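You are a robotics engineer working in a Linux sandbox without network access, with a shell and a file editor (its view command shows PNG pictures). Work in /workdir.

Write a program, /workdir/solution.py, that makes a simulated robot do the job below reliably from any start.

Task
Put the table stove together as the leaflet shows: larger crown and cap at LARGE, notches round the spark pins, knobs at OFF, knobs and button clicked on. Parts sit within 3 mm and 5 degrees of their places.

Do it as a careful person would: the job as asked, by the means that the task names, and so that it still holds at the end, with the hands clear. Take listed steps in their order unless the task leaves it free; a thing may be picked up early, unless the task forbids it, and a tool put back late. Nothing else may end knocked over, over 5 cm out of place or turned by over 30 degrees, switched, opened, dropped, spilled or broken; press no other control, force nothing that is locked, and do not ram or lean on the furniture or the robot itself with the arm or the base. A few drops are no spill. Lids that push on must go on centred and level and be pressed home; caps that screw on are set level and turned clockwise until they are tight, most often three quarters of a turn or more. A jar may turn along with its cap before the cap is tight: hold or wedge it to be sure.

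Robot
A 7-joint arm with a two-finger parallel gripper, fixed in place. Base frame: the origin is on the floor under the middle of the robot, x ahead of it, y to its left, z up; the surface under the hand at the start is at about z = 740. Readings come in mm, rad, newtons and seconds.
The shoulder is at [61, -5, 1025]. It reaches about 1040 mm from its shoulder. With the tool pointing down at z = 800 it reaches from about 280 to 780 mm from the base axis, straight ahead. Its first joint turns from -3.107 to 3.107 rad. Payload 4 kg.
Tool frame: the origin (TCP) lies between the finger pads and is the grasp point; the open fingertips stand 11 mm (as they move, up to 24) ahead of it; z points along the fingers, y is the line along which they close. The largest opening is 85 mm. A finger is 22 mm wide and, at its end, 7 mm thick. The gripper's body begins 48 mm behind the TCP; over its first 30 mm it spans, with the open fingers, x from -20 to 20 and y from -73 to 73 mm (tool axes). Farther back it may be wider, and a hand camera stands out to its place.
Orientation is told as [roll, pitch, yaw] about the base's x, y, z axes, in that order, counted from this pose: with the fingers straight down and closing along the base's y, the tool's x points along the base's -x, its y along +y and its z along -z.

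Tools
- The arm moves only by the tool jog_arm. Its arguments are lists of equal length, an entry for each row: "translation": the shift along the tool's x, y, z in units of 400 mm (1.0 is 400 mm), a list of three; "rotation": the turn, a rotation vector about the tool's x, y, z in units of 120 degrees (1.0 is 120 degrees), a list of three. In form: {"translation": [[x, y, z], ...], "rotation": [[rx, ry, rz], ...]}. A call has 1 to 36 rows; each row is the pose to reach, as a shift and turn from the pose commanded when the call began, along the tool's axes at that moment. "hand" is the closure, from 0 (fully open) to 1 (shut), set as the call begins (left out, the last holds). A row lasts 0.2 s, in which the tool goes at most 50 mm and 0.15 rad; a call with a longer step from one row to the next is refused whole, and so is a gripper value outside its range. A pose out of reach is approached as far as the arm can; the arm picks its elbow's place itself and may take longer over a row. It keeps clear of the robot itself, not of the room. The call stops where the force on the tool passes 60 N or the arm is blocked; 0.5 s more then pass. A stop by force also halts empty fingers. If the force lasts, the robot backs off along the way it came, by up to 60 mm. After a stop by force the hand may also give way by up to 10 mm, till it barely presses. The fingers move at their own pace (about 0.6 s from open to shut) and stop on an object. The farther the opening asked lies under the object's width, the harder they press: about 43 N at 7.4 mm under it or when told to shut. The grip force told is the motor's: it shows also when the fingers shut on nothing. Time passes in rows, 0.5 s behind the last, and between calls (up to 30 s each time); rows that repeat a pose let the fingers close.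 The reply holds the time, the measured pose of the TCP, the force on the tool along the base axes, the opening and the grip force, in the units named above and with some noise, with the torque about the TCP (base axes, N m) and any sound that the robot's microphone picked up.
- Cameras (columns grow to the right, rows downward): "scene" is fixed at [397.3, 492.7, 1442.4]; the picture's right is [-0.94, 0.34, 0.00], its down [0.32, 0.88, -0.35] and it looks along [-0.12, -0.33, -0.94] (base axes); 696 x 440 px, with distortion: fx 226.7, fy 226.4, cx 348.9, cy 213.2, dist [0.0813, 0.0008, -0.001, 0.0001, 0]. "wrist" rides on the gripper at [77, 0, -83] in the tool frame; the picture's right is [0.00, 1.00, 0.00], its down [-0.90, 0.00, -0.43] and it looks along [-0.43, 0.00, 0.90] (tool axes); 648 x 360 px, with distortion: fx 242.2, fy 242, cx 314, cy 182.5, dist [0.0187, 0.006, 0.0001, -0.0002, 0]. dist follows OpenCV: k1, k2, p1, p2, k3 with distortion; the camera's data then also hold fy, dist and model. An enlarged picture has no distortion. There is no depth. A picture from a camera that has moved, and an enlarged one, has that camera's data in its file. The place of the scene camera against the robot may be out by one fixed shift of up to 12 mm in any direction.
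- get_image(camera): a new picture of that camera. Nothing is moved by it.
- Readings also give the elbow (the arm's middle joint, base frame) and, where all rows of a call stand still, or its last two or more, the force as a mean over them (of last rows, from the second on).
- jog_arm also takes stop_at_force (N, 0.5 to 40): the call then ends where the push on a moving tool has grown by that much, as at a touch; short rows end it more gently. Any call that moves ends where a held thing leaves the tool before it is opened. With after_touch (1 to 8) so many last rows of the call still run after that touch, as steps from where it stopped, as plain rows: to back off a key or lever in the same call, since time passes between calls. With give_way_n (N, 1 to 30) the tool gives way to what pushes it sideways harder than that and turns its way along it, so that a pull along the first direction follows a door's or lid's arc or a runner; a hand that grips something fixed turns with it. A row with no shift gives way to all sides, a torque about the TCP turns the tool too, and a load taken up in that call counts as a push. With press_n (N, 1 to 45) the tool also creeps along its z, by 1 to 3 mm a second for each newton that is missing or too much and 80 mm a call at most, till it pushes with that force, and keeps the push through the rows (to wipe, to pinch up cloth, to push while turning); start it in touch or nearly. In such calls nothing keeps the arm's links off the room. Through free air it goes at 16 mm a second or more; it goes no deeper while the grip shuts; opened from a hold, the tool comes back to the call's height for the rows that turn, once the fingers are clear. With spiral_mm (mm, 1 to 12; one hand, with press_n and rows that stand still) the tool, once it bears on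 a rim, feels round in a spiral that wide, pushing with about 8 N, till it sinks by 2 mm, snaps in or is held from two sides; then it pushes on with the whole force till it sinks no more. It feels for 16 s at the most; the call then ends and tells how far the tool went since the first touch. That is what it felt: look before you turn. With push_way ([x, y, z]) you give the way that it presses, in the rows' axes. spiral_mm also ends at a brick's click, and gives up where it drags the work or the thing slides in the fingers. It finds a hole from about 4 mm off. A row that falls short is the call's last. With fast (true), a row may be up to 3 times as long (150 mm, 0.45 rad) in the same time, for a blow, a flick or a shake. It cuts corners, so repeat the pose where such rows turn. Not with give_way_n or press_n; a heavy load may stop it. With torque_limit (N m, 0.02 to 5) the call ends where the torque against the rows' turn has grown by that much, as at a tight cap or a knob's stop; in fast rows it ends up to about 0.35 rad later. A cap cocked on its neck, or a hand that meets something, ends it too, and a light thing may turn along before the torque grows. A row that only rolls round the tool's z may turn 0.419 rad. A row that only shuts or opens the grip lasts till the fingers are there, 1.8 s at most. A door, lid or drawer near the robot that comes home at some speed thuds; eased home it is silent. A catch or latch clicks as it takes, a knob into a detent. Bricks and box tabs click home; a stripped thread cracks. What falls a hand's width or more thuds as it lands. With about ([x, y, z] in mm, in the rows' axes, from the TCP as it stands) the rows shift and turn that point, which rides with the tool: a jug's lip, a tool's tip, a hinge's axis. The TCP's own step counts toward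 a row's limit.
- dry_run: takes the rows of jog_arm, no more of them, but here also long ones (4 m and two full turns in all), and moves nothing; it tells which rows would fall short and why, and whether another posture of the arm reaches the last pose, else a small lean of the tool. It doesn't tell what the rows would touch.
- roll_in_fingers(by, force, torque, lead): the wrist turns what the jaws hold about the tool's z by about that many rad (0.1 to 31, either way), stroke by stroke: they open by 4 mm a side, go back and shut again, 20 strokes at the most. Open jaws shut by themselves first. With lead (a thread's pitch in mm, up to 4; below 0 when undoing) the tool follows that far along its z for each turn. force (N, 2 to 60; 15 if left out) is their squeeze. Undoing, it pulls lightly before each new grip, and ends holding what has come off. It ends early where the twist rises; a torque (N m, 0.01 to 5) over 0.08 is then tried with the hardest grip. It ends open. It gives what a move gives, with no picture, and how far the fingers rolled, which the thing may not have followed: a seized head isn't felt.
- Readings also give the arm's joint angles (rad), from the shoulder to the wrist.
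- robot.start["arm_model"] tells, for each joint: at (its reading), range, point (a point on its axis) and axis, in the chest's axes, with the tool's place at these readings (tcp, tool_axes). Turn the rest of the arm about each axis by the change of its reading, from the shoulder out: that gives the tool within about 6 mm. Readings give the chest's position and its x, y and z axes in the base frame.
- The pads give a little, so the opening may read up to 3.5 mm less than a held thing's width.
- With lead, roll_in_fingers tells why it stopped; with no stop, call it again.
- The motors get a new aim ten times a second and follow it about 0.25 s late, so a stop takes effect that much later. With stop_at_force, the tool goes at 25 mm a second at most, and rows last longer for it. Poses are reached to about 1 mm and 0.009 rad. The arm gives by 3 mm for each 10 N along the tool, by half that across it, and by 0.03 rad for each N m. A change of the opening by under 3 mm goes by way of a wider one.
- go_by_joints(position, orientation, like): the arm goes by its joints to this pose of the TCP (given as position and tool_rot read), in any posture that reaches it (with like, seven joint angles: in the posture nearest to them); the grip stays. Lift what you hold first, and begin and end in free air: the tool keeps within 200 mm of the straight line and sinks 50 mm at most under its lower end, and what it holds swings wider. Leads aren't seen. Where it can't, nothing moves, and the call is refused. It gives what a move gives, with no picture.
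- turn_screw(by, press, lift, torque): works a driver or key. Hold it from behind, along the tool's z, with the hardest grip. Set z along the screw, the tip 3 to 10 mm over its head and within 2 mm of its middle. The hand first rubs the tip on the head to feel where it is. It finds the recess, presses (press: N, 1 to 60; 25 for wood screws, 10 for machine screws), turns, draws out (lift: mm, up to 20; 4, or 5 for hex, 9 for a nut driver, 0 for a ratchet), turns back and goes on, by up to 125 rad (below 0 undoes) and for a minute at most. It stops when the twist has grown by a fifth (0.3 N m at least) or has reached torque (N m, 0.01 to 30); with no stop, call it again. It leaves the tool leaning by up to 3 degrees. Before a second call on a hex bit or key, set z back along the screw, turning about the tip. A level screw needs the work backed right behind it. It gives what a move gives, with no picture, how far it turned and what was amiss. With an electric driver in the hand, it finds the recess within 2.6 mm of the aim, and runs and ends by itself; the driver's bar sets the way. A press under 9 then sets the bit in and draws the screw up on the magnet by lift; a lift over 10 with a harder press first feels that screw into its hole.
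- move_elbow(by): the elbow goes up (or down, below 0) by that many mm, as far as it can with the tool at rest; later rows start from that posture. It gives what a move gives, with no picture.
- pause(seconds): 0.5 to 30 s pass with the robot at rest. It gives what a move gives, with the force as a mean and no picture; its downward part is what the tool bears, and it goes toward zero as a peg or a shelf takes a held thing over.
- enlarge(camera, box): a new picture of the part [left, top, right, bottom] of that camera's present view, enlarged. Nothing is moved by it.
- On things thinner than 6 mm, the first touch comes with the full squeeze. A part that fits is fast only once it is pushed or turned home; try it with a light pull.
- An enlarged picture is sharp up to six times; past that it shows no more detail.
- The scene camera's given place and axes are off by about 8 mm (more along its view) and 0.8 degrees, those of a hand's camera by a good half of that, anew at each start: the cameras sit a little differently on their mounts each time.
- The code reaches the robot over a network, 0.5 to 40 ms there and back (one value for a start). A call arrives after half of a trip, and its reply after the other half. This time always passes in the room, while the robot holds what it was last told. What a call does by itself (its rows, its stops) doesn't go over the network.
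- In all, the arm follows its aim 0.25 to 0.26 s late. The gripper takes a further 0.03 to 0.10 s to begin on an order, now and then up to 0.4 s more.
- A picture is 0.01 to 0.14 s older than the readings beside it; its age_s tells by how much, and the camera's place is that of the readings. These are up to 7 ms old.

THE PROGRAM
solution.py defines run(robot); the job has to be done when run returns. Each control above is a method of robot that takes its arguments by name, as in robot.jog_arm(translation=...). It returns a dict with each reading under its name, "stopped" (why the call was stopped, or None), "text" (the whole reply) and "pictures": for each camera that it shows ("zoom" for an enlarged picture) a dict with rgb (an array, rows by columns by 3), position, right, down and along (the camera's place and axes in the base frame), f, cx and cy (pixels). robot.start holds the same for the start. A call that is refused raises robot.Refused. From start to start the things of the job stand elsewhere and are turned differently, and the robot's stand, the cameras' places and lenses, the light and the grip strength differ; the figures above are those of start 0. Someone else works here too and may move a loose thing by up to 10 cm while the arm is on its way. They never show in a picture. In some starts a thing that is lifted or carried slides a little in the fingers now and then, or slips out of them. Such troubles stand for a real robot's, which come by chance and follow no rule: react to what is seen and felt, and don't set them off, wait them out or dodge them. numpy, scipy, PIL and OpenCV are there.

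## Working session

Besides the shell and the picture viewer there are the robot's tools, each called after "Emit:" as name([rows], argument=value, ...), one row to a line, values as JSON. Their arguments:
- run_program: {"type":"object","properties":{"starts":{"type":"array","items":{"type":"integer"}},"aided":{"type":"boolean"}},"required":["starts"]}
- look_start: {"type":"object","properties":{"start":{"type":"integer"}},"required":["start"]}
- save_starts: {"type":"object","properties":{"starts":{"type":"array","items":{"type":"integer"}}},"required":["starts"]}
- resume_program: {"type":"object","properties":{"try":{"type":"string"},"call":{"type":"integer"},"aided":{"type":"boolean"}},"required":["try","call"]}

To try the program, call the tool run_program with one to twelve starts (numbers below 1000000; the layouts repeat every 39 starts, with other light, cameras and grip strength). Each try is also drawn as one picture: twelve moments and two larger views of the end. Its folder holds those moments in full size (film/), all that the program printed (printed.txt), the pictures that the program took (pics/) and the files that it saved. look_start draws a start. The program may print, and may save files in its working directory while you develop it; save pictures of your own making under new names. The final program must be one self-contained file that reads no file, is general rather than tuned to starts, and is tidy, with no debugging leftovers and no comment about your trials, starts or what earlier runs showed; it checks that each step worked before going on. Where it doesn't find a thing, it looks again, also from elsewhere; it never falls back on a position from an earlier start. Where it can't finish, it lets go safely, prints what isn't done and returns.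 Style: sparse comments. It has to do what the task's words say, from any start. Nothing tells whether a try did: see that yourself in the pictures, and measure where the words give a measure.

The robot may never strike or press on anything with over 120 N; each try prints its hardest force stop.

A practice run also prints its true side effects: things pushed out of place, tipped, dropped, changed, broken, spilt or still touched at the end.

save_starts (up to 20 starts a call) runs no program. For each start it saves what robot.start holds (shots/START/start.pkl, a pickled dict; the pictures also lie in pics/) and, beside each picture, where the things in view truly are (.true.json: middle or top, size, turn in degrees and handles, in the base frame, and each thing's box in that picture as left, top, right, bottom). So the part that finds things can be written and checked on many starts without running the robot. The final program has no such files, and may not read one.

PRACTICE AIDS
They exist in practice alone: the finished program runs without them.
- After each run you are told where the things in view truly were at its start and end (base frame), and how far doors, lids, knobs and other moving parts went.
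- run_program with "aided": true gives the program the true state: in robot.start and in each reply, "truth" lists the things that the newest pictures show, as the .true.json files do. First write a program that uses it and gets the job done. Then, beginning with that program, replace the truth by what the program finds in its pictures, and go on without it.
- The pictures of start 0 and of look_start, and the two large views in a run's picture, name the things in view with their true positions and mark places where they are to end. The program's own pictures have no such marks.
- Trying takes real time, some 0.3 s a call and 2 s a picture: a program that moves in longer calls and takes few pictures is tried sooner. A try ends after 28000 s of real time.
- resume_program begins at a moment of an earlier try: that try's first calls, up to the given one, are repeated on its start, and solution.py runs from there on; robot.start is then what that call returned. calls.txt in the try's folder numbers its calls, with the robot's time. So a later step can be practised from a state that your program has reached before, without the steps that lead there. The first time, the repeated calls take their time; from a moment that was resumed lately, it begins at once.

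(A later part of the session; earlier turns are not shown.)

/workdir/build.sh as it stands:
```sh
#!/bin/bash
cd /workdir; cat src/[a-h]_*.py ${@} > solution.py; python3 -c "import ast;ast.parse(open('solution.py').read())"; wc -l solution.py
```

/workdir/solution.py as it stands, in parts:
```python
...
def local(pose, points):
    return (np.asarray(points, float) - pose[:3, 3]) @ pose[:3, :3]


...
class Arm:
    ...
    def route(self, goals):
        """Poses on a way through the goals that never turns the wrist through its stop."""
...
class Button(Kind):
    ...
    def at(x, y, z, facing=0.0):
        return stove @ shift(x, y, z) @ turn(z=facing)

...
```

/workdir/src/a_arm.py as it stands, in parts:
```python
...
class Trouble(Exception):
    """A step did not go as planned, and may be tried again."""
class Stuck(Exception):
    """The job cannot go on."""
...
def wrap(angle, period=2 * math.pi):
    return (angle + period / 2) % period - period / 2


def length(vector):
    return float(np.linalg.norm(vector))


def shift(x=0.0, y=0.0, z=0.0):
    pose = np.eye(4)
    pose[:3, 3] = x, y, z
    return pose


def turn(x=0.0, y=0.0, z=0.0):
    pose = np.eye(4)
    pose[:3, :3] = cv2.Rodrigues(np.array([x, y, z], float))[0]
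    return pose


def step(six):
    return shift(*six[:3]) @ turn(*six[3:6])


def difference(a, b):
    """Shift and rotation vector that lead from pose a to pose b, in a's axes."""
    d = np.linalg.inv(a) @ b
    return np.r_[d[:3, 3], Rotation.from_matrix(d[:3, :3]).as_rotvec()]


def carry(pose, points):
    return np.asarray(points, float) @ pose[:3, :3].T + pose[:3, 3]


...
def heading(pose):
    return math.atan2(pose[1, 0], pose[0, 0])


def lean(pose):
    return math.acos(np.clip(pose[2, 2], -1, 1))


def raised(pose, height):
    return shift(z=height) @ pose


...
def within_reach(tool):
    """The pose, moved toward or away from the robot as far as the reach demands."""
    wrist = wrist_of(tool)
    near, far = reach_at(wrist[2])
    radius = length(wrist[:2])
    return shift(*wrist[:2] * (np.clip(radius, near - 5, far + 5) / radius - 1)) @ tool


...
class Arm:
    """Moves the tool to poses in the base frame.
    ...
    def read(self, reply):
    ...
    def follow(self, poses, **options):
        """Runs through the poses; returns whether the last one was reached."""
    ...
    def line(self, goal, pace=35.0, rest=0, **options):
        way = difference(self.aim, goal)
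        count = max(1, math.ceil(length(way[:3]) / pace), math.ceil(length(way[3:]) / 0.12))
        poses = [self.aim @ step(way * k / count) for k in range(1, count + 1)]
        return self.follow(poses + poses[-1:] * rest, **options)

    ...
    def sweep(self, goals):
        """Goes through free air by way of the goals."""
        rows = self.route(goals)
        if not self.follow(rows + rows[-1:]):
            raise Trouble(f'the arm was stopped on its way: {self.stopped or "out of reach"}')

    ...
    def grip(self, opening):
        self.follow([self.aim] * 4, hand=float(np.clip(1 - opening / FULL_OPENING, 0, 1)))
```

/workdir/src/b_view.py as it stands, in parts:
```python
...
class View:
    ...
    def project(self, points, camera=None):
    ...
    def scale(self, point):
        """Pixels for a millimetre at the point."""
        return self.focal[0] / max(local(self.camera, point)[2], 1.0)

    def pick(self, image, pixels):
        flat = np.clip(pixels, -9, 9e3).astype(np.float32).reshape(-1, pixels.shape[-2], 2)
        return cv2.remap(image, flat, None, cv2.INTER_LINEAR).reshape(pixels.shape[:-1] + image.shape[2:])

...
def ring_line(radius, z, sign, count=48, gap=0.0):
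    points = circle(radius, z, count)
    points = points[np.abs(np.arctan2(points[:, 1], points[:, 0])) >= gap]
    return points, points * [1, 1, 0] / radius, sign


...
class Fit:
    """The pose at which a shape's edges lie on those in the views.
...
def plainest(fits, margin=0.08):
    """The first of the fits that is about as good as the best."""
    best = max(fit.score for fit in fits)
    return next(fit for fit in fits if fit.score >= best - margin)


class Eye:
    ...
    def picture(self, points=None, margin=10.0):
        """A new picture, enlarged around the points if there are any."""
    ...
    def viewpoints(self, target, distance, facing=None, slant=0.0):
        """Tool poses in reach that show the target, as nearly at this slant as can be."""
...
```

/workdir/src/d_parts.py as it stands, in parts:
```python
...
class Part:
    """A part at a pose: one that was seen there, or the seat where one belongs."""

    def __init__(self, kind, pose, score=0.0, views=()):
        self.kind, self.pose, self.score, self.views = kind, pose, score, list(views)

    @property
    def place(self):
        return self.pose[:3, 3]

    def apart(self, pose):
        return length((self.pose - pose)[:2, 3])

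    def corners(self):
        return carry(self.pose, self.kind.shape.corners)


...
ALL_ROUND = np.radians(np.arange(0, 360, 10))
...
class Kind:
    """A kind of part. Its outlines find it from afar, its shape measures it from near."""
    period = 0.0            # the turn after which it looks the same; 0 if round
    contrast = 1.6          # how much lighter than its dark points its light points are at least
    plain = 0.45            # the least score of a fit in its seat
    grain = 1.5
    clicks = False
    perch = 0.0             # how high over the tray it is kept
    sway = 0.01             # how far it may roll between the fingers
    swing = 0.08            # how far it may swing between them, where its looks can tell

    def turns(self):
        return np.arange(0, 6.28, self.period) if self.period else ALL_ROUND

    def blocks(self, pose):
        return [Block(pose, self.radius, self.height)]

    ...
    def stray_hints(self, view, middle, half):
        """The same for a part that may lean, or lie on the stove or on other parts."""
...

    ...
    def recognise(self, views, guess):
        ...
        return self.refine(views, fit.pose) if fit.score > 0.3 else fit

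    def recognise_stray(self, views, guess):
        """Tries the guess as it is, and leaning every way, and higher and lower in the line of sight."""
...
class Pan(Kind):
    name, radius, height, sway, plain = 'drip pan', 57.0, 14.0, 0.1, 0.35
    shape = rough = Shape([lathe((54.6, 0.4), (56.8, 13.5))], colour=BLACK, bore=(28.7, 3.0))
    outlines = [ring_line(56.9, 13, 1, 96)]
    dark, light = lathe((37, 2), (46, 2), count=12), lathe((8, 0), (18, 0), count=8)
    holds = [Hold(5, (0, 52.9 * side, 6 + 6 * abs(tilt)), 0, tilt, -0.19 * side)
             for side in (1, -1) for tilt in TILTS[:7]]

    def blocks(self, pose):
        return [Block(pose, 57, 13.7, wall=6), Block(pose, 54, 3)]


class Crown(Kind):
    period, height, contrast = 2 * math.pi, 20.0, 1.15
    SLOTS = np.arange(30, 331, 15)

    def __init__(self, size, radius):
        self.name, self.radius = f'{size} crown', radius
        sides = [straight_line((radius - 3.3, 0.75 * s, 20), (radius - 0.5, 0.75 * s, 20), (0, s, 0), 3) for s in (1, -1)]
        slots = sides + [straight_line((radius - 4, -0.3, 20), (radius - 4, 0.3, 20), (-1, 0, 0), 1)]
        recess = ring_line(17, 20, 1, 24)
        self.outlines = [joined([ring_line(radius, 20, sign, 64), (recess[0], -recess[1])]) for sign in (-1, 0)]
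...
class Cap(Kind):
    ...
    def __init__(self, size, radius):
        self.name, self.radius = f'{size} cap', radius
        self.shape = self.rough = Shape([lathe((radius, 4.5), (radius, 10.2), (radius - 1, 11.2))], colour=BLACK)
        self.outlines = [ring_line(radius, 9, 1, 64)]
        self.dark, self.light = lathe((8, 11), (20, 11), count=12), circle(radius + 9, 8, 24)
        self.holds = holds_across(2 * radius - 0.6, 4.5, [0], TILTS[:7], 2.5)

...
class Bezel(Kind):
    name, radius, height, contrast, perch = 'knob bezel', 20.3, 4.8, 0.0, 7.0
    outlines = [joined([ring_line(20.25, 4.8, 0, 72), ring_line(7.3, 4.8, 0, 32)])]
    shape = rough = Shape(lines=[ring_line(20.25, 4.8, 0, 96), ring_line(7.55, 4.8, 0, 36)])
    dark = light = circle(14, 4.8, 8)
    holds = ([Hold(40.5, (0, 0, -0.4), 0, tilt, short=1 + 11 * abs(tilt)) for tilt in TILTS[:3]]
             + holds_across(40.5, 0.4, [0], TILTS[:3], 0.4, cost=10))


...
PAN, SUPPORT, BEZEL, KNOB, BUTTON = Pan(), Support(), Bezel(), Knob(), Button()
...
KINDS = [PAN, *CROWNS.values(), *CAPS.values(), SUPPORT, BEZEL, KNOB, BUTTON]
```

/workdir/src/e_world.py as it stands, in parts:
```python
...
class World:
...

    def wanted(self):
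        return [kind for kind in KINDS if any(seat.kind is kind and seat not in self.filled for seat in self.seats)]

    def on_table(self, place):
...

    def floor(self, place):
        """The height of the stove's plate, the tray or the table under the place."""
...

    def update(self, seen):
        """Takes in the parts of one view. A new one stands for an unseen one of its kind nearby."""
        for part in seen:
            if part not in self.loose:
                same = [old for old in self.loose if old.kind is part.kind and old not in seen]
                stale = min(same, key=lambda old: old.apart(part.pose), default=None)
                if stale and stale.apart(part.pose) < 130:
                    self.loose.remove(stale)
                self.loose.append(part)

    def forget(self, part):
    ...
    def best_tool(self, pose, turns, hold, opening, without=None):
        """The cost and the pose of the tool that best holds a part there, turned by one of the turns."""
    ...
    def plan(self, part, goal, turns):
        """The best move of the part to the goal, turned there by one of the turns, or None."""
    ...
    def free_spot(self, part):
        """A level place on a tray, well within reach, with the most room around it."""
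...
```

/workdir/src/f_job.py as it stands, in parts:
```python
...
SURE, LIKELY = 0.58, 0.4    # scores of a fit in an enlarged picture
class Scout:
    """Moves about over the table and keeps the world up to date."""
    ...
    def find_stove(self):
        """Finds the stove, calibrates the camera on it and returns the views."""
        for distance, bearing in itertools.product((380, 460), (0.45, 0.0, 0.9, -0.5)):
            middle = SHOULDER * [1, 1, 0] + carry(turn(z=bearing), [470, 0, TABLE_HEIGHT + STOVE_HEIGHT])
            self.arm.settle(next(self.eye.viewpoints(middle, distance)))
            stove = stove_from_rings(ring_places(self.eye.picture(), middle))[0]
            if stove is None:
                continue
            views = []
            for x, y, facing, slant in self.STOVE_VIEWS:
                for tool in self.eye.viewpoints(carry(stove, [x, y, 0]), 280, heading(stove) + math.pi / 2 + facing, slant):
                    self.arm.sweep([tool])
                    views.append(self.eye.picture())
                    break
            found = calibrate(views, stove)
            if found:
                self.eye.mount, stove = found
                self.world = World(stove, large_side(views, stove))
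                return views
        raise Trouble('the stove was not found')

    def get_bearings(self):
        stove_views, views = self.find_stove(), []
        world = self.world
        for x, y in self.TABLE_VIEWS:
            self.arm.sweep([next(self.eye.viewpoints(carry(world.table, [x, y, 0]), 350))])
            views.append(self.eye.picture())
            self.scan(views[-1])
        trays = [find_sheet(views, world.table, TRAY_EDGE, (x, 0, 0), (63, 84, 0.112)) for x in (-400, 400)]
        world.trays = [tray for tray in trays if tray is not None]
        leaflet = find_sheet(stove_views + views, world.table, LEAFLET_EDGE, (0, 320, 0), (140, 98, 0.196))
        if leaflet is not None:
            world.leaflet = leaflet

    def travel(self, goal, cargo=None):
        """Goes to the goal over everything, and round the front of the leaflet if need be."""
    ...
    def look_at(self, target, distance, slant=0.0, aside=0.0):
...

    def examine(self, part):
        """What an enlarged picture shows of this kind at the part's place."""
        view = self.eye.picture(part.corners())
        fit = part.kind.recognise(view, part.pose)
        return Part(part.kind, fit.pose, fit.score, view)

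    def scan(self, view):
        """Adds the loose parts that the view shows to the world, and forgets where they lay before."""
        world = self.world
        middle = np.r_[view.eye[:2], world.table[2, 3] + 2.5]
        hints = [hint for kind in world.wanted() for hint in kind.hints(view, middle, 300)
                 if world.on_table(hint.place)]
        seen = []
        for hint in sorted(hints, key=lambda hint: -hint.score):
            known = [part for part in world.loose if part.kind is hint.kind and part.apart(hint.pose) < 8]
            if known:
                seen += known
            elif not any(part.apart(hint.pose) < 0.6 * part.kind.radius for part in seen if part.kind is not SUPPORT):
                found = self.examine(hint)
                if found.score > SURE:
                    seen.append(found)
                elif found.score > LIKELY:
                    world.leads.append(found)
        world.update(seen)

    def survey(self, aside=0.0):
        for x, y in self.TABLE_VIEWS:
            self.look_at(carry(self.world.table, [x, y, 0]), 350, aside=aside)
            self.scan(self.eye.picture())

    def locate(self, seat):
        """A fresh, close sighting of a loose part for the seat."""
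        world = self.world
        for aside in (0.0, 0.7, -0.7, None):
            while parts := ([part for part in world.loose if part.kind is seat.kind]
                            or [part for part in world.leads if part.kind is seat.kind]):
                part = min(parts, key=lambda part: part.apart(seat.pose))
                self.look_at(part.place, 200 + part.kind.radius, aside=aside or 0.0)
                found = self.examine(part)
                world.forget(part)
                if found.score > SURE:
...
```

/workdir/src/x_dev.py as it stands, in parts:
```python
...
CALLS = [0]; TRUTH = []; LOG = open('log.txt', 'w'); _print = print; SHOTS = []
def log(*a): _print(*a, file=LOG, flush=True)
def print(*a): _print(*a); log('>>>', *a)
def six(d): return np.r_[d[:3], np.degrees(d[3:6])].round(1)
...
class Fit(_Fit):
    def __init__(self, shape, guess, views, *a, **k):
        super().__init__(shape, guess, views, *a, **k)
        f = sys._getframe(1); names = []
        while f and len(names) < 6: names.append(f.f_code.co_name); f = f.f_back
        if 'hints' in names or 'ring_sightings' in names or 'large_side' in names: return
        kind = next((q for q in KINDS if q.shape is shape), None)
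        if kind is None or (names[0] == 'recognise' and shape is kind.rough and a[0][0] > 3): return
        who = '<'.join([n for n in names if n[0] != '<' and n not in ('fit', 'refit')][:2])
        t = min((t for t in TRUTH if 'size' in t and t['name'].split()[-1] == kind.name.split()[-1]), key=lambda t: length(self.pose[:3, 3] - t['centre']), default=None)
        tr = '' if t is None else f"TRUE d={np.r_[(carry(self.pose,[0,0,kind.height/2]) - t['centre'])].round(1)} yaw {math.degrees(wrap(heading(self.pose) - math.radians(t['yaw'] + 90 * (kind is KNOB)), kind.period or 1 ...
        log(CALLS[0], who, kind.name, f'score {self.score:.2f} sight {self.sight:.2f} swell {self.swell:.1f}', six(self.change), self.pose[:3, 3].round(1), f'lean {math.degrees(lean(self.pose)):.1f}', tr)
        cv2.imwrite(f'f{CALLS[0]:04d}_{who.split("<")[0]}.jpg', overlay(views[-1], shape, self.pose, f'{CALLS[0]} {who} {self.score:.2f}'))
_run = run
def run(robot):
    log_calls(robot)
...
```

```bash
cd /workdir; python3 - <<'E'
def sub(f,a,b,n=1):
    s=open(f).read(); assert s.count(a)>=1,(f,a); open(f,'w').write(s.replace(a,b) if n==0 else s.replace(a,b,n))
sub('src/d_parts.py',"self.outlines = [ring_line(radius, 9, 1, 64)]","self.outlines = [ring_line(radius, 9, sign, 64) for sign in (1, 0)]")
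f='src/e_world.py'
sub(f,'''    def wanted(self):
        return [kind for kind in KINDS if any(seat.kind is kind and seat not in self.filled for seat in self.seats)]
''','''    def free_seats(self, kind):
        return [seat for seat in self.seats if seat.kind is kind and seat not in self.filled]

    def known(self, kind):
        return [part for part in self.loose if part.kind is kind]

    def misses(self, kind):
        return len(self.known(kind)) < len(self.free_seats(kind))

    def seat_of(self, part):
        """The free seat in which the part lies true, if any."""
        for seat in self.free_seats(part.kind):
            miss = difference(seat.pose, part.pose)
            turned = part.kind.period and abs(wrap(miss[5], part.kind.period)) > 0.05
            if length(miss[:2]) < 2 and abs(miss[2]) < 2.2 and lean(part.pose) < 0.06 and not turned:
                return seat
        return None
''')
sub(f,'''    def update(self, seen):''','''    def astray(self, part):
        """Whether the part leans, or lies on the stove or on another thing."""
        height = part.place[2] - self.floor(part.place) - part.kind.perch
        return not self.on_table(part.place) or height > 5 or lean(part.pose) > 0.12

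    def update(self, seen):''')
sub(f,'''                same = [old for old in self.loose if old.kind is part.kind and old not in seen]''','''                same = [old for old in self.known(part.kind) if old not in seen]''')
f='src/f_job.py'
s=open(f).read()
s=s.replace("raise Trouble('the stove was not found')","raise Stuck('the stove was not found')")
s=s.replace('''            self.arm.sweep([next(self.eye.viewpoints(carry(world.table, [x, y, 0]), 350))])
''','''            self.look_at(carry(world.table, [x, y, 0]), 350)
''')
i=s.index('    def examine(self, part):')
s=s[:i]+'''    def examine(self, part):
        """What an enlarged picture shows of this kind at the part's place."""
        views = [self.eye.picture(part.corners())]
        fit = part.kind.recognise(views, part.pose)
        return Part(part.kind, fit.pose, fit.score, views)

    def study(self, part):
        """The stray part that pictures from three sides show near this one, or None."""
        kind, views = part.kind, []
        for slant, aside in ((0, 0), (-0.45, 1.1), (-0.45, -1.1)):
            self.look_at(part.place, 200 + kind.radius, slant, aside)
            views.append(self.eye.picture(part.corners(), 25))
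        fit = kind.recognise_stray(views, part.pose)
        return Part(kind, fit.pose, fit.score, views) if fit.score > kind.plain + 0.15 else None

    def scan(self, view):
        """Takes in the parts that the view shows lying level on the table."""
        world = self.world
        middle = np.r_[view.eye[:2], world.table[2, 3] + 2.5]
        hints = [hint for kind in KINDS if world.free_seats(kind) for hint in kind.hints(view, middle, 300)
                 if world.on_table(hint.place)]
        seen = []
        for hint in sorted(hints, key=lambda hint: -hint.score):
            known = [part for part in world.known(hint.kind) if part.apart(hint.pose) < 8]
            if known:
                seen += known
            elif not any(part.apart(hint.pose) < 0.6 * part.kind.radius for part in seen if part.kind is not SUPPORT):
                found = self.examine(hint)
                if found.score > SURE:
                    seen.append(found)
                elif found.score > LIKELY:
                    world.leads.append(found)
        world.update(seen)

    def find_stray(self, kind, view, place):
        """Takes in a part of this kind near the place, if the view shows one, however it lies."""
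        world = self.world
        hints = [seat for seat in world.free_seats(kind) if length((seat.place - place)[:2]) < 150]
        hints += sorted(kind.stray_hints(view, np.r_[place[:2], world.table[2, 3] + 3], 220), key=lambda hint: -hint.score)
        done, leads = [part for part in world.loose + world.filled if part.kind is kind], []
        for hint in hints:
            if (len(leads) < 5 and hint.place[2] > world.floor(hint.place) - 12
                    and not any(view.covers(part.middle, hint.middle, 0.4 * kind.radius) for part in done)):
                done.append(hint)
                fit = kind.recognise_stray([self.eye.picture(hint.corners(), 25)], hint.pose)
                leads.append(Part(kind, fit.pose, fit.score))
        for lead in sorted(leads, key=lambda lead: -lead.score):
            found = self.study(lead) if lead.score > kind.plain else None
            if found and all(part.apart(found.pose) > 5 for part in world.loose + world.filled if part.kind is kind):
                world.loose.append(found)
                return

    def search(self, kind, place, aside=0.0):
        """Looks at what lies around the place, and closely for this kind if one is missing."""
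        self.look_at(np.r_[place[:2], self.world.floor(place)], 310, aside=aside)
        view = self.eye.picture()
        self.scan(view)
        if self.world.misses(kind):
            self.find_stray(kind, view, place)

    def sight(self, part):
        """The part as a fresh, close look shows it, or None if it is no longer there."""
        world = self.world
        if world.astray(part):
            found = self.study(part)
        else:
            self.look_at(part.place, 200 + part.kind.radius)
            found = self.examine(part)
            found = found if found.score > SURE else None
        world.forget(part)
        if found:
            world.loose.append(found)
        return found

    def locate(self, seat):
        """A loose part for the seat, just seen. One that lies astray may be in the way, and comes first."""
        world, kind = self.world, seat.kind
        places = [seat.place] + [carry(world.table, [x, y, 0]) for x, y in self.TABLE_VIEWS + ((-110, 20), (110, 20))]
        searches = list(itertools.product((0.0, 0.8, -0.8), places))
        for _ in range(len(searches) + 10):
            parts = world.known(kind) or [lead for lead in world.leads if lead.kind is kind]
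            if parts:
                part = min(parts, key=lambda part: (not world.astray(part), part.apart(seat.pose)))
                found = self.sight(part)
                if found:
                    return found
                self.search(kind, part.place)
                world.leads = [lead for lead in world.leads if lead.apart(part.pose) > 10]
            elif searches:
                aside, place = searches.pop(0)
                self.search(kind, place, aside)
        raise Stuck(f'no {kind.name} was found')
'''
open(f,'w').write(s)
sub('src/d_parts.py','''    def apart(self, pose):''','''    @property
    def middle(self):
        return carry(self.pose, [0, 0, self.kind.height / 2])

    def apart(self, pose):''')
sub('src/b_view.py','''    def pick(self, image, pixels):''','''    def covers(self, point, other, radius):
        """Whether the other point lies, in the picture, within that radius of the point."""
        return length(self.project(point) - self.project(other)) < radius * self.scale(point)

    def pick(self, image, pixels):''')
E
cat > src/g_fit.py <<'E'


# ---------------------------------------------------------------- handling

HOVER = 34.0
ATTEMPTS = 8


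class Load:
    """A part in the fingers: its pose in the tool frame, and that pose as the camera saw it."""

    def __init__(self, kind, move, in_tool):
        self.kind, self.move, self.width = kind, move, move.hold.width
        self.in_tool, self.seen, self.swell = in_tool, in_tool, None

    @property
    def tool(self):
        return np.linalg.inv(self.in_tool)

    def corners(self):
        return carry(self.in_tool, self.kind.shape.corners)

    def fit(self, view, guess, slack, search):
        fit = Fit(self.kind.shape, view.tool @ guess, [view], slack, search, self.swell, self.move.hold.axes)
        fit.in_tool = np.linalg.inv(view.tool) @ fit.pose
        return fit

    def refit(self, view):
        """The part's pose after it may have slid down, turned or swung between the pads."""
        sway, swing, spin = self.kind.sway, self.kind.swing, 0.05 * bool(self.kind.period)
        fits = [self.fit(view, self.seen, [3, 0.3, 3, sway, angle, spin], 4) for angle in (0, swing)]
        fits.append(self.fit(view, self.seen, [1, 0.3, 1, 0.01, 0, spin / 2], 1.5))
        if max(fit.score for fit in fits) < 0.5:
            fits += [self.fit(view, np.linalg.inv(view.tool) @ raised(view.tool @ self.seen, -drop),
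                              [4, 0.3, 4, sway, 2 * swing, spin], 7) for drop in (0, 5, 10)]
        return plainest(fits)


class Fitter:
    """Takes the parts one by one and seats them."""

    def __init__(self, robot):
        self.arm = Arm(robot)
        self.scout = Scout(self.arm)
        self.eye = self.scout.eye
        self.load = None

    @property
    def world(self):
        return self.scout.world

    def rise(self, height):
        self.arm.line(within_reach(raised(self.arm.aim, height)), pace=15)

    def push(self, force, rows=8, **options):
        arm = self.arm
        arm.follow([arm.aim] * rows, press_n=force, push_way=(-arm.aim[2, :3]).tolist(), **options)

    def holding(self):
        return self.load is not None and self.arm.opening > self.load.width - 3

    def check_grip(self):
        if not self.holding():
            raise Trouble(f'the {self.load.kind.name} slipped out of the fingers')

    def clicked(self):
        return [sound for sound in self.arm.sounds if sound in ('snap', 'pop')][-1:] == ['snap']

    def view_load(self, load):
        return self.eye.picture(carry(self.arm.pose, load.corners()), 6)

    def measure(self, part):
        """Measures the part from one more place. Where it seems to rest level, it is taken to."""
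        kind, view = part.kind, self.eye.picture(part.corners())
        spin = 0.05 * bool(kind.period)
        free = Fit(kind.shape, part.pose, [*part.views, view], [2, 2, 4, 0.05, 0.05, spin], 2.5)
        fits = [Fit(kind.shape, free.pose, [view], [1, 1, 0, 0, 0, spin], 1.5)]
        for rest in {self.world.floor(part.place) + perch for perch in (0, kind.perch)}:
            if abs(free.pose[2, 3] - rest) < 3 and lean(free.pose) < 2.5 / kind.radius:
                level = shift(*free.pose[:2, 3], rest) @ turn(z=heading(free.pose))
                fits.insert(0, Fit(kind.shape, level, [view], [2, 2, 0.2, 0, 0, spin], 2))
        fit = plainest(fits, 0.15)
        if fit.score < kind.plain:
            raise Trouble(f'the {kind.name} has moved')
        part.pose = fit.pose

    def pick(self, part, move):
        arm, kind = self.arm, part.kind
        grasp = np.linalg.inv(part.pose) @ move.source
        arm.grip(move.opening)
        self.scout.travel(raised(move.source, 50))
        self.measure(part)
        tool = part.pose @ grasp
        arm.line(raised(tool, 45), rest=1)
        arm.line(tool, pace=5, stop_at_force=4)
        if arm.pose[2, 3] > tool[2, 3] + 2.5:
            raise Trouble(f'something is in the way at the {kind.name}')
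        arm.grip(0)
        load = Load(kind, move, np.linalg.inv(arm.pose) @ part.pose)
        view = self.view_load(load)
        fit = load.fit(view, load.in_tool, [0.5, 2, 0.3, kind.sway, 0.005, 0.05 * bool(kind.period)], 3)
        if abs(arm.opening - load.width) > 2.5 or fit.score < kind.plain - 0.1:
            arm.grip(move.opening)
            raise Trouble(f'the {kind.name} is not between the fingers')
        load.in_tool, load.seen, load.swell = fit.in_tool, fit.in_tool, fit.swell
        load.seen = load.refit(view).in_tool
        self.load = load
        self.world.forget(part)

    def check_load(self):
        """Measures the load anew. It has slid if it is neither as it looked nor as it was taken."""
        def size(change):
            return length(change * [1, 1, 1, 40, 40, 40])

        self.check_grip()
        load = self.load
        fit = load.refit(self.view_load(load))
        change = min((difference(before, fit.in_tool) for before in (load.seen, load.in_tool)), key=size)
        if fit.score > 0.35 and size(change) > 1:
            load.in_tool, load.seen = load.in_tool @ step(change), fit.in_tool

    def bring(self, goal):
        """Carries the load over the goal and lowers it till it touches."""
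        arm, load = self.arm, self.load
        self.rise(30)
        self.check_grip()
        self.scout.travel(raised(goal @ load.tool, HOVER), load.corners())
        self.check_load()
        tool = goal @ load.tool
        arm.line(raised(tool, HOVER - 4), rest=1)
        arm.line(raised(tool, min(0, load.move.hold.short - 2.5)), pace=3, stop_at_force=6)
        self.check_grip()

    def work_home(self, goal):
        """Presses and rubs the load into its seat; returns whether it got there."""
        arm, load = self.arm, self.load

        def proud():
            return (arm.pose @ load.in_tool)[2, 3] - goal[2, 3]

        if proud() > 1.5:
            self.check_load()
        if 1.5 < proud() < 4:
            self.push(8)
        if 2.2 < proud() < 12:
            self.push(12, rows=4, spiral_mm=3)
        if load.kind.clicks and proud() < 4:
            self.push(22)
            if not self.clicked():
                self.push(32)
        if length(arm.force) > 6:
            self.push(3)
        return proud() < 3 and (self.clicked() or not load.kind.clicks)

    def let_go(self):
        self.arm.grip(self.load.move.opening)
        self.load = None
        self.rise(45)

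    def is_seated(self, seat):
        """Whether a picture shows a part sitting true in the seat."""
        kind, view = seat.kind, self.eye.picture(seat.corners())
        spin = 0.1 * bool(kind.period)
        level, free = (Fit(kind.shape, seat.pose, [view], [1.5, 1.5, 2 * k, 0.03 * k, 0.03 * k, spin], 3) for k in (0, 1))
        return (free.score > kind.plain and length(level.change[:2]) < 2.6 and abs(level.change[5]) < 0.06
                and abs(free.change[2]) < 2.8 and lean(free.pose) < 0.06)

    def set_aside(self):
        """Puts the load down where there is room, or else where it came from."""
        world, load = self.world, self.load
        spot = world.free_spot(Part(load.kind, self.arm.pose @ load.in_tool))
        tool = None if spot is None else world.best_tool(raised(spot, 2), ALL_ROUND, load, load.move.opening)[1]
        self.bring((load.move.source if tool is None else tool) @ load.in_tool)
        world.loose.append(Part(load.kind, self.arm.pose @ load.in_tool))
        self.let_go()

    def make_way(self, part, most):
        """Moves the part to a free spot if that costs less than most; returns whether it did."""
        spot = self.world.free_spot(part)
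        move = None if spot is None else self.world.plan(part, spot, ALL_ROUND)
        if move is None or move.cost >= most:
            return False
        self.pick(part, move)
        self.set_aside()
        return True

    def free(self, part):
        """Moves one of the neighbours that may keep the fingers from the part."""
        others = [other for other in self.world.loose if other is not part
                  and part.apart(other.pose) < part.kind.radius + other.kind.radius + 25]
        for other in sorted(others, key=lambda other: part.apart(other.pose) - other.kind.radius):
            other = self.scout.sight(other)
            if other is None or self.make_way(other, math.inf):
                return
        raise Trouble(f'the {part.kind.name} cannot be gripped where it lies')

    def fill(self, seat):
        """Seats a part, or does what has to be done before it can be."""
        world, kind = self.world, seat.kind
        part = self.scout.locate(seat)
        home = world.seat_of(part)
        if home and not kind.clicks:
            world.forget(part)
            world.filled.append(home)
            return
        move = world.plan(part, seat.pose, kind.turns())
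        cost = move.cost if move else math.inf
        if cost > 45 and self.make_way(part, cost - 25):
            return
        if move is None:
            self.free(part)
            return
        self.pick(part, move)
        goal = move.target @ np.linalg.inv(move.hold.tool)
        for _ in range(3):
            self.arm.sounds.clear()
            self.bring(goal)
            if self.work_home(goal):
                break
        else:
            raise Trouble(f'the {kind.name} does not go home')
        self.let_go()
        if not self.is_seated(seat) or kind.clicks and not self.clicked():
            raise Trouble(f'the {kind.name} does not sit right')
        world.filled.append(seat)

    def recover(self, kind):
        """Frees the hand after a trouble, or else looks at what has changed under it."""
        if self.holding():
            self.set_aside()
        else:
            kind, self.load = self.load.kind if self.load else kind, None
            self.scout.search(kind, self.arm.pose[:3, 3])

    def complete(self, seat):
        troubled = False
        for _ in range(ATTEMPTS):
            try:
                if troubled:
                    self.recover(seat.kind)
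                troubled = False
                self.fill(seat)
            except Trouble as trouble:
                print(f'Trying again: {trouble}.')
                troubled = True
            if seat in self.world.filled:
                return
        raise Stuck(f'the {seat.kind.name} could not be seated')

    def inspect(self):
        """Looks once more at the parts that lie on top, and notes the seats that are not right."""
        for seat in self.world.seats:
            if not seat.kind.covered:
                self.scout.look_at(seat.place, 200 + seat.kind.radius)
                if not self.is_seated(seat):
                    self.world.filled.remove(seat)

    def work(self):
        self.scout.get_bearings()
        for last in (False, True):
            for seat in self.world.seats:
                if seat not in self.world.filled:
                    self.complete(seat)
            if not last:
                self.inspect()
        self.scout.look_at(self.world.stove[:3, 3], 350)

    def withdraw(self):
        """Puts down what is held and lifts the hand clear."""
        if self.holding():
            try:
                self.set_aside()
            except (Trouble, self.arm.robot.Refused):
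                self.arm.line(raised(self.arm.aim, -200), pace=5, stop_at_force=5)
                self.let_go()
        self.rise(100)


def run(robot):
    fitter = Fitter(robot)
    try:
        fitter.work()
        print('The stove is put together.')
    except (Stuck, Trouble, robot.Refused) as reason:
        fitter.withdraw()
        world = fitter.world
        left = [seat.kind.name for seat in world.seats if seat not in world.filled] if world else ['all parts']
        print(f'Stopped: {reason}. Not in place: {", ".join(left) or "nothing"}.')
E
python3 - <<'E'
def sub(f,a,b,n=1):
    s=open(f).read(); assert s.count(a)>=1,(f,a); open(f,'w').write(s.replace(a,b) if n==0 else s.replace(a,b,n))
f='/workdir/src/d_parts.py'
sub(f,"    clicks = False\n","    clicks = False\n    covered = False         # whether another part goes on top of it\n")
sub(f,"    name, radius, height, sway, plain = 'drip pan', 57.0, 14.0, 0.1, 0.35","    name, radius, height, sway, plain, covered = 'drip pan', 57.0, 14.0, 0.1, 0.35, True")
sub(f,"    period, height, contrast = 2 * math.pi, 20.0, 1.15","    period, height, contrast, covered = 2 * math.pi, 20.0, 1.15, True")
sub(f,"    name, radius, height, contrast, perch = 'knob bezel', 20.3, 4.8, 0.0, 7.0","    name, radius, height, contrast, perch, covered = 'knob bezel', 20.3, 4.8, 0.0, 7.0, True")
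E
grep -h "click\|push " runs/021_*/log.txt | head -12; grep -ho "\['[a-z]*'\(, '[a-z]*'\)*\]" runs/02*/log.txt | sort | uniq -c; grep -h "press_n" runs/021_start8/log.txt | sed -E 's/  +/ /g' | cut -c1-200 | head -8
```

```text
push 12 2.8784544299858226 []
push 12 -0.5631621380025535 []
push 8 -0.6322490979723625 []
push 12 0.752782853605936 ['snap']
click 0.7522285355984195 ['snap']
click 0.41283469184554633 ['snap']
push 12 0.3690532922721559 ['snap']
click 0.1630966059237835 ['snap']
click 0.2796084427751566 ['snap']
push 8 0.4670479887363399 []
push 12 -0.06476934543934476 []
push 12 0.6034953083459413 []
      1 ['snap', 'pop']
     77 ['snap']
 222 jog {'translation': 8, 'press_n': 8} [279.8 139.4 819.3] [ 0.39 0.35 -0.22 2.42 0.22 0.37 0.58] [-3.1 1.5 6.8] 40.6 37.8 
 223 jog {'translation': 8, 'press_n': 3} [279.7 139.4 819.6] [ 0.38 0.36 -0.22 2.42 0.22 0.38 0.59] [-2.5 0.7 3.1] 40.6 37.7 
 243 jog {'translation': 8, 'press_n': 8} [278. -80.5 821.1] [-0.27 0.35 0.28 2.42 -0.4 0.52 -0.33] [-1.5 3.6 7.9] 40.6 37.4 
 244 jog {'translation': 8, 'press_n': 3} [277.9 -80.6 821.5] [-0.26 0.36 0.29 2.42 -0.39 0.53 -0.34] [0. 3. 4.] 40.6 37.7 
 276 jog {'translation': 8, 'press_n': 22} [280.2 141.5 838.8] [ 0.61 0.29 0.05 2.38 -0.03 0.47 -0.55] [-0.9 -3.1 21.8] 8.9 37.7 
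 277 jog {'translation': 8, 'press_n': 3} [280.2 141.5 838.8] [ 0.61 0.28 0.05 2.38 -0.03 0.47 -0.56] [ 2.9 -1.1 3. ] 8.9 37.5 
 296 jog {'translation': 4, 'press_n': 12, 'spiral_mm': 3} [281.1 -78.5 842.1] [-0.09 0.32 0.24 2.33 -0.04 0.65 0.33] [ 0. -1.1 0.4] 8.9 37.5 snap stopped in row 4: it sank and bears again, or is held
 297 jog {'translation': 8, 'press_n': 22} [281.2 -78.5 842. ] [-0.09 0.32 0.24 2.33 -0.04 0.65 0.33] [-2.5 0.5 21.4] 8.9 38.1 
```

```bash
cd /workdir; python3 - <<'E'
def sub(f,a,b,n=1):
    s=open(f).read(); assert s.count(a)>=1,(f,a); open(f,'w').write(s.replace(a,b) if n==0 else s.replace(a,b,n))
f='src/g_fit.py'
sub(f,"        if length(arm.force) > 6:\n","        if arm.force[2] > 6:\n")
sub(f,'''        if self.holding():
            self.set_aside()
        else:
            kind, self.load = self.load.kind if self.load else kind, None
            self.scout.search(kind, self.arm.pose[:3, 3])
''','''        if self.holding():
            self.set_aside()
            return
        lost, self.load = self.load, None
        self.scout.search(lost.kind if lost else kind, self.arm.pose[:3, 3])
''')
sub(f,'''    def inspect(self):''','''    def assemble(self):
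        for seat in self.world.seats:
            if seat not in self.world.filled:
                self.complete(seat)

    def inspect(self):''')
sub(f,'''        for last in (False, True):
            for seat in self.world.seats:
                if seat not in self.world.filled:
                    self.complete(seat)
            if not last:
                self.inspect()
''','''        self.assemble()
        self.inspect()
        self.assemble()
''')
f='src/f_job.py'
sub(f,'''        """Takes in a part of this kind near the place, if the view shows one, however it lies."""''','''        """Takes in and returns a part of this kind near the place, however it lies."""''')
sub(f,'''                world.loose.append(found)
                return

''','''                world.loose.append(found)
                return found
        return None

''')
sub(f,'''        """Looks at what lies around the place, and closely for this kind if one is missing."""''','''        """Takes in what lies around the place; if one of this kind is still missing, returns any stray one."""''')
sub(f,'''        if self.world.misses(kind):
            self.find_stray(kind, view, place)
''','''        return self.find_stray(kind, view, place) if self.world.misses(kind) else None
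''')
sub(f,'''            found = found if found.score > SURE else None
''','''            if found.score < SURE:
                found = self.study(found) if found.score > LIKELY else None
''')
s=open(f).read(); i=s.index('        for _ in range(len(searches) + 10):')
s=s[:i]+'''        for _ in range(len(searches) + 10):
            parts = world.known(kind) or [lead for lead in world.leads if lead.kind is kind]
            if parts:
                part = min(parts, key=lambda part: (not world.astray(part), part.apart(seat.pose)))
                found = self.sight(part) or self.search(kind, part.place)
                world.forget(part)
            else:
                aside, place = next(searches)
                found = self.search(kind, place, aside)
            if found:
                return found
        raise Stuck(f'no {kind.name} was found')
'''
s=s.replace("searches = list(itertools.product((0.0, 0.8, -0.8), places))\n        for _ in range(len(searches) + 10):","searches = itertools.product((0.0, 0.8, -0.8), places)\n        for _ in range(3 * len(places)):")
open(f,'w').write(s)
f='src/x_dev.py'
sub(f,'''        if 'hints' in names or''','''        if 'recognise_stray' in names or 'stray_hints' in names or 'hints' in names or''')
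sub(f,"while f and len(names) < 6","while f and len(names) < 7")
sub(f,"if kind is None or (names[0] == 'recognise' and shape is kind.rough and a[0][0] > 3): return","if kind is None or names[0] == 'recognise': return")
sub(f,'''        who = '<'.join([n for n in names if n[0] != '<' and n not in ('fit', 'refit')][:2])
''','''        report(self, kind, views, '<'.join([n for n in names if n[0] != '<' and n not in ('fit', 'refit', 'refine')][:2]))
def report(self, kind, views, who):
        shape = kind.shape
''')
sub(f,'''_run = run
''','''def after(cls, name, fn):
    old = getattr(cls, name)
    def g(self, *a, **k):
        before = getattr(getattr(self, 'load', None), 'in_tool', None)
        r = old(self, *a, **k); fn(self, r, before, *a); return r
    setattr(cls, name, g)
after(Kind, 'recognise_stray', lambda s, r, b, views, guess: report(r, s, views, 'stray%d' % len(views)))
after(Fitter, 'check_load', lambda s, r, b: log('slide', s.load.kind.name, six(difference(b, s.load.in_tool)), s.arm.opening))
after(Fitter, 'bring', lambda s, r, b, goal: log('down', s.load.kind.name, six(difference(goal, s.arm.pose @ s.load.in_tool)), bool(s.arm.stopped), s.arm.force))
after(Fitter, 'work_home', lambda s, r, b, goal: log('home', s.load.kind.name, r, six(difference(goal, s.arm.pose @ s.load.in_tool)), s.arm.sounds))
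after(Fitter, 'is_seated', lambda s, r, b, seat: log('seated' if r else '>>> UNSEATED', seat.kind.name))
after(Fitter, 'set_aside', lambda s, r, b: log('>>> aside'))
after(Scout, 'search', lambda s, r, b, kind, *a: log('>>> search', kind.name, 'stray' if r else 'misses' if s.world.misses(kind) else 'level'))
after(World, 'seat_of', lambda s, r, b, part: r and log('>>> in its seat', part.kind.name))
_run = run
''')
E
cat > src/x_drop.py <<'E'


import random
DROPS = []
def truth_of(kind, place):
    ts = [t for t in TRUTH if 'size' in t and t['name'].split()[-1] == kind.name.split()[-1] and (kind.name.split()[0] not in ('large', 'small') or t['name'].split()[0] == kind.name.split()[0])]
    return min(ts, key=lambda t: length(place[:2] - t['centre'][:2]), default=None)
class Dropper(Fitter):
    drops = 0
    def bring(self, goal):
        if self.drops <= 0: return super().bring(goal)
        self.drops -= 1
        arm, load = self.arm, self.load
        self.rise(30)
        def sweep(goals):
            rows = arm.route(goals); n = min(len(rows), int(len(rows) * random.uniform(0.0, 1.08)) + 1)
            if not arm.follow(rows[:n]): raise Trouble('real slip')
            self.at = arm.pose @ load.in_tool
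            arm.follow(rows[n:n + 3] + [rows[min(n + 2, len(rows) - 1)]] * 4, hand=max(0, 1 - (load.width + 25) / 85))
            self.rise(25); arm.grip(0)
            raise Trouble('DROP')
        arm.sweep = sweep
        try: self.scout.travel(raised(goal @ load.tool, HOVER), load.corners())
        finally: del arm.sweep
    def recover(self, kind):
        super().recover(kind)
        if getattr(self, 'at', None) is not None:
            t, world = truth_of(kind, self.at[:3, 3]), self.world
            if t: log('>>> DROP', kind.name, 'from', local(world.stove, self.at[:3, 3]).round(), 'to', local(world.stove, t['centre']).round(), 'tilt', t['tilt'], 'call', CALLS[0])
            self.at = None
    def complete(self, seat):
        if not self.world.filled: random.seed(int(abs(self.arm.joints.sum()) * 1e4) + 1)
        self.drops = random.random() < CHANCE.get(seat.kind.name.split()[-1], 0)
        super().complete(seat)
CHANCE = dict(pan=.3, crown=.3, cap=.35, support=.35, bezel=.4, knob=.3, button=.5)
Fitter = Dropper
E
./build.sh src/x_dev.py src/x_drop.py; python3 -m pyflakes solution.py 2>&1 | head
```

```text
1656 solution.py
python3.13: No module named pyflakes
```

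Emit:
run_program(starts=[12,13,14,16], aided=true)

```text
start 12: the program ran to its end; ended at 747 s after 489 calls; force stops 0; side effects: none; picture: runs/023_start12/film.png
truly, at the start (base frame, mm): table stove middle [459.0, 79.0, 780.0], turned -88.0 degrees; drip pan middle [362.0, 547.0, 751.0], turned -90.0 degrees; large notched crown middle [570.0, 381.0, 754.0], turned -11.0 degrees; large flame cap middle [495.0, 375.0, 750.0], turned -90.0 degrees; square pan support middle [542.0, 526.0, 767.0], turned -90.0 degrees; knob bezel middle [407.0, 368.0, 753.0], turned -90.0 degrees; drip pan middle [360.0, -379.0, 751.0], turned 39.0 degrees; small notched crown middle [613.0, -232.0, 754.0], turned 50.0 degrees; small flame cap middle [473.0, -225.0, 750.0], turned -7.0 degrees; square pan support middle [541.0, -367.0, 767.0], turned -90.0 degrees; knob bezel middle [405.0, -210.0, 753.0], turned -90.0 degrees; pointer knob middle [328.0, 430.0, 756.0], turned 104.0 degrees; pointer knob middle [267.0, -108.0, 752.0], turned 98.0 degrees; spark button middle [400.0, -275.0, 751.0], turned -108.0 degrees; small burner tray middle [465.0, -315.0, 745.0], turned -90.0 degrees
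truly, at the end (base frame, mm): table stove middle [460.0, 79.0, 780.0], turned -88.0 degrees; drip pan middle [476.0, 190.0, 802.0], turned -36.0 degrees; large notched crown middle [476.0, 190.0, 813.0], turned -177.0 degrees; large flame cap middle [476.0, 190.0, 825.0], turned -67.0 degrees; square pan support middle [475.0, 189.0, 818.0], turned -87.0 degrees; knob bezel middle [358.0, -36.0, 797.0], turned -86.0 degrees; drip pan middle [483.0, -30.0, 802.0], turned 1.0 degrees; small notched crown middle [484.0, -31.0, 813.0], turned -179.0 degrees; small flame cap middle [484.0, -31.0, 825.0], turned -15.0 degrees; square pan support middle [485.0, -30.0, 818.0], turned -88.0 degrees; knob bezel middle [349.0, 184.0, 797.0], turned -58.0 degrees; pointer knob middle [348.0, 184.0, 813.0], turned -88.0 degrees; pointer knob middle [357.0, -36.0, 813.0], turned -87.0 degrees; spark button middle [353.0, 74.0, 805.0], turned -95.0 degrees; stove leaflet middle [796.0, 173.0, 873.0], turned -79.0 degrees
Trying again: DROP.
Trying again: DROP.
Trying again: DROP.
Trying again: DROP.
Trying again: the knob does not sit right.
Trying again: the knob does not sit right.
The stove is put together.

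start 13: the program ran to its end; ended at 791 s after 548 calls; force stops 0; side effects: none; picture: runs/023_start13/film.png
truly, at the start (base frame, mm): table stove middle [476.0, 132.0, 780.0], turned -92.0 degrees; drip pan middle [361.0, 600.0, 751.0], turned -90.0 degrees; large notched crown middle [577.0, 466.0, 754.0], turned -53.0 degrees; large flame cap middle [493.0, 427.0, 750.0], turned -90.0 degrees; square pan support middle [537.0, 655.0, 766.0], turned 73.0 degrees; knob bezel middle [405.0, 420.0, 753.0], turned -90.0 degrees; drip pan middle [361.0, -340.0, 751.0], turned -90.0 degrees; small notched crown middle [674.0, -165.0, 750.0], turned -179.0 degrees; small flame cap middle [493.0, -167.0, 750.0], turned -90.0 degrees; square pan support middle [523.0, -382.0, 766.0], turned 179.0 degrees; knob bezel middle [405.0, -160.0, 753.0], turned -90.0 degrees; pointer knob middle [279.0, 322.0, 752.0], turned 36.0 degrees; pointer knob middle [337.0, -160.0, 756.0], turned -60.0 degrees; spark button middle [410.0, -238.0, 751.0], turned 74.0 degrees; stove leaflet middle [758.0, 173.0, 873.0], turned -90.0 degrees
truly, at the end (base frame, mm): table stove middle [476.0, 132.0, 780.0], turned -92.0 degrees; drip pan middle [501.0, 241.0, 802.0], turned -82.0 degrees; large notched crown middle [500.0, 241.0, 813.0], turned 177.0 degrees; large flame cap middle [501.0, 241.0, 825.0], turned -61.0 degrees; square pan support middle [501.0, 242.0, 818.0], turned -2.0 degrees; knob bezel middle [373.0, 246.0, 797.0], turned -13.0 degrees; drip pan middle [491.0, 21.0, 802.0], turned -54.0 degrees; small notched crown middle [491.0, 21.0, 813.0], turned 178.0 degrees; small flame cap middle [491.0, 22.0, 825.0], turned -84.0 degrees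; square pan support middle [492.0, 22.0, 818.0], turned 88.0 degrees; knob bezel middle [364.0, 27.0, 797.0], turned -82.0 degrees; pointer knob middle [373.0, 246.0, 813.0], turned -92.0 degrees; pointer knob middle [364.0, 27.0, 813.0], turned -92.0 degrees; spark button middle [369.0, 137.0, 805.0], turned 118.0 degrees; stove leaflet middle [758.0, 173.0, 873.0], turned -90.0 degrees
Trying again: DROP.
Trying again: the arm was stopped on its way: stopped in row 3: the held thing left the tool; the commanded pose is now the measured one.
Trying again: DROP.
Trying again: DROP.
Trying again: the knob does not sit right.
Trying again: the knob does not sit right.
Trying again: the knob does not sit right.
Trying again: DROP.
The stove is put together.

start 14: the program ran to its end; ended at 522 s after 364 calls; force stops 0; side effects: none; picture: runs/023_start14/film.png
truly, at the start (base frame, mm): table stove middle [492.0, -73.0, 780.0], turned -91.0 degrees; drip pan middle [353.0, 370.0, 751.0], turned 53.0 degrees; large notched crown middle [680.0, 236.0, 750.0], turned 49.0 degrees; large flame cap middle [553.0, 215.0, 750.0], turned -143.0 degrees; square pan support middle [541.0, 377.0, 767.0], turned -90.0 degrees; knob bezel middle [405.0, 220.0, 753.0], turned -90.0 degrees; drip pan middle [361.0, -540.0, 751.0], turned -90.0 degrees; small notched crown middle [683.0, -350.0, 750.0], turned -56.0 degrees; small flame cap middle [546.0, -361.0, 750.0], turned -164.0 degrees; square pan support middle [541.0, -517.0, 767.0], turned -90.0 degrees; knob bezel middle [405.0, -360.0, 753.0], turned -90.0 degrees; pointer knob middle [314.0, 243.0, 756.0], turned -97.0 degrees; pointer knob middle [337.0, -360.0, 756.0], turned -60.0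 degrees; spark button middle [342.0, -417.0, 751.0], turned 114.0 degrees
truly, at the end (base frame, mm): table stove middle [492.0, -73.0, 780.0], turned -91.0 degrees; drip pan middle [513.0, 38.0, 802.0], turned 83.0 degrees; large flame cap middle [514.0, 38.0, 825.0], turned -130.0 degrees; square pan support middle [514.0, 36.0, 818.0], turned -91.0 degrees; knob bezel middle [405.0, 220.0, 753.0], turned -90.0 degrees; drip pan middle [511.0, -182.0, 802.0], turned -80.0 degrees; small notched crown middle [511.0, -183.0, 813.0], turned -180.0 degrees; small flame cap middle [512.0, -183.0, 825.0], turned 175.0 degrees; square pan support middle [541.0, -517.0, 767.0], turned -90.0 degrees; knob bezel middle [405.0, -360.0, 753.0], turned -90.0 degrees; pointer knob middle [314.0, 243.0, 756.0], turned -97.0 degrees; pointer knob middle [337.0, -360.0, 756.0], turned -60.0 degrees; spark button middle [342.0, -417.0, 751.0], turned 114.0 degrees; small burner tray middle [465.0, -465.0, 745.0], turned -90.0 degrees; striped cloth middle [752.0, -645.0, 763.0]
Trying again: the arm was stopped on its way: out of reach.
Trying again: the arm was stopped on its way: out of reach.
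Trying again: real slip.
Trying again: the arm was stopped on its way: out of reach.
Trying again: the arm was stopped on its way: out of reach.
Trying again: the arm was stopped on its way: out of reach.
Trying again: the arm was stopped on its way: out of reach.
Trying again: the arm was stopped on its way: out of reach.
Trying again: the arm was stopped on its way: out of reach.
Trying again: the arm was stopped on its way: out of reach.
Trying again: the arm was stopped on its way: out of reach.
Trying again: the arm was stopped on its way: out of reach.
Trying again: the arm was stopped on its way: out of reach.
Trying again: the arm was stopped on its way: out of reach.
Trying again: the arm was stopped on its way: out of reach.
Trying again: the arm was stopped on its way: out of reach.
Trying again: the arm was stopped on its way: out of reach.
Stopped: the pan support could not be seated. Not in place: pan support, knob bezel, knob bezel, knob, knob, spark button.

start 16: the program ran to its end; ended at 686 s after 437 calls; force stops 0; side effects: none; picture: runs/023_start16/film.png
truly, at the start (base frame, mm): table stove middle [491.0, -21.0, 780.0], turned -93.0 degrees; drip pan middle [361.0, 450.0, 751.0], turned -90.0 degrees; large notched crown middle [691.0, 271.0, 750.0], turned 158.0 degrees; large flame cap middle [493.0, 277.0, 750.0], turned -90.0 degrees; square pan support middle [541.0, 427.0, 767.0], turned -90.0 degrees; knob bezel middle [405.0, 270.0, 753.0], turned -90.0 degrees; drip pan middle [351.0, -483.0, 751.0], turned -75.0 degrees; small notched crown middle [652.0, -316.0, 751.0], turned 35.0 degrees; small flame cap middle [518.0, -324.0, 750.0], turned -167.0 degrees; square pan support middle [541.0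, -467.0, 767.0], turned -90.0 degrees; knob bezel middle [405.0, -310.0, 753.0], turned -90.0 degrees; pointer knob middle [339.0, 332.0, 756.0], turned -122.0 degrees; pointer knob middle [407.0, -358.0, 756.0], turned -89.0 degrees; spark button middle [330.0, -390.0, 751.0], turned -175.0 degrees; stove leaflet middle [808.0, -77.0, 873.0], turned -87.0 degrees
truly, at the end (base frame, mm): table stove middle [491.0, -21.0, 780.0], turned -93.0 degrees; drip pan middle [517.0, 87.0, 802.0], turned -102.0 degrees; large notched crown middle [516.0, 87.0, 813.0], turned 178.0 degrees; large flame cap middle [518.0, 87.0, 829.0], turned 112.0 degrees; square pan support middle [517.0, 87.0, 818.0], turned -93.0 degrees; knob bezel middle [390.0, 95.0, 797.0], turned -73.0 degrees; drip pan middle [505.0, -133.0, 802.0], turned -67.0 degrees; small notched crown middle [505.0, -133.0, 813.0], turned 177.0 degrees; small flame cap middle [504.0, -133.0, 825.0], turned -180.0 degrees; square pan support middle [505.0, -132.0, 818.0], turned -93.0 degrees; knob bezel middle [378.0, -126.0, 797.0], turned -108.0 degrees; pointer knob middle [390.0, 94.0, 813.0], turned -93.0 degrees; pointer knob middle [378.0, -125.0, 813.0], turned -93.0 degrees; spark button middle [349.0, -252.0, 747.0], turned 167.0 degrees; small burner tray middle [464.0, -415.0, 745.0], turned -90.0 degrees
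Trying again: DROP.
Trying again: the large cap does not go home.
Trying again: DROP.
Trying again: DROP.
Trying again: DROP.
Trying again: the spark button cannot be gripped where it lies.
Trying again: the spark button cannot be gripped where it lies.
Trying again: the spark button cannot be gripped where it lies.
Trying again: the spark button cannot be gripped where it lies.
Trying again: the spark button cannot be gripped where it lies.
Trying again: the spark button cannot be gripped where it lies.
Trying again: the spark button cannot be gripped where it lies.
Stopped: the spark button could not be seated. Not in place: spark button.
```

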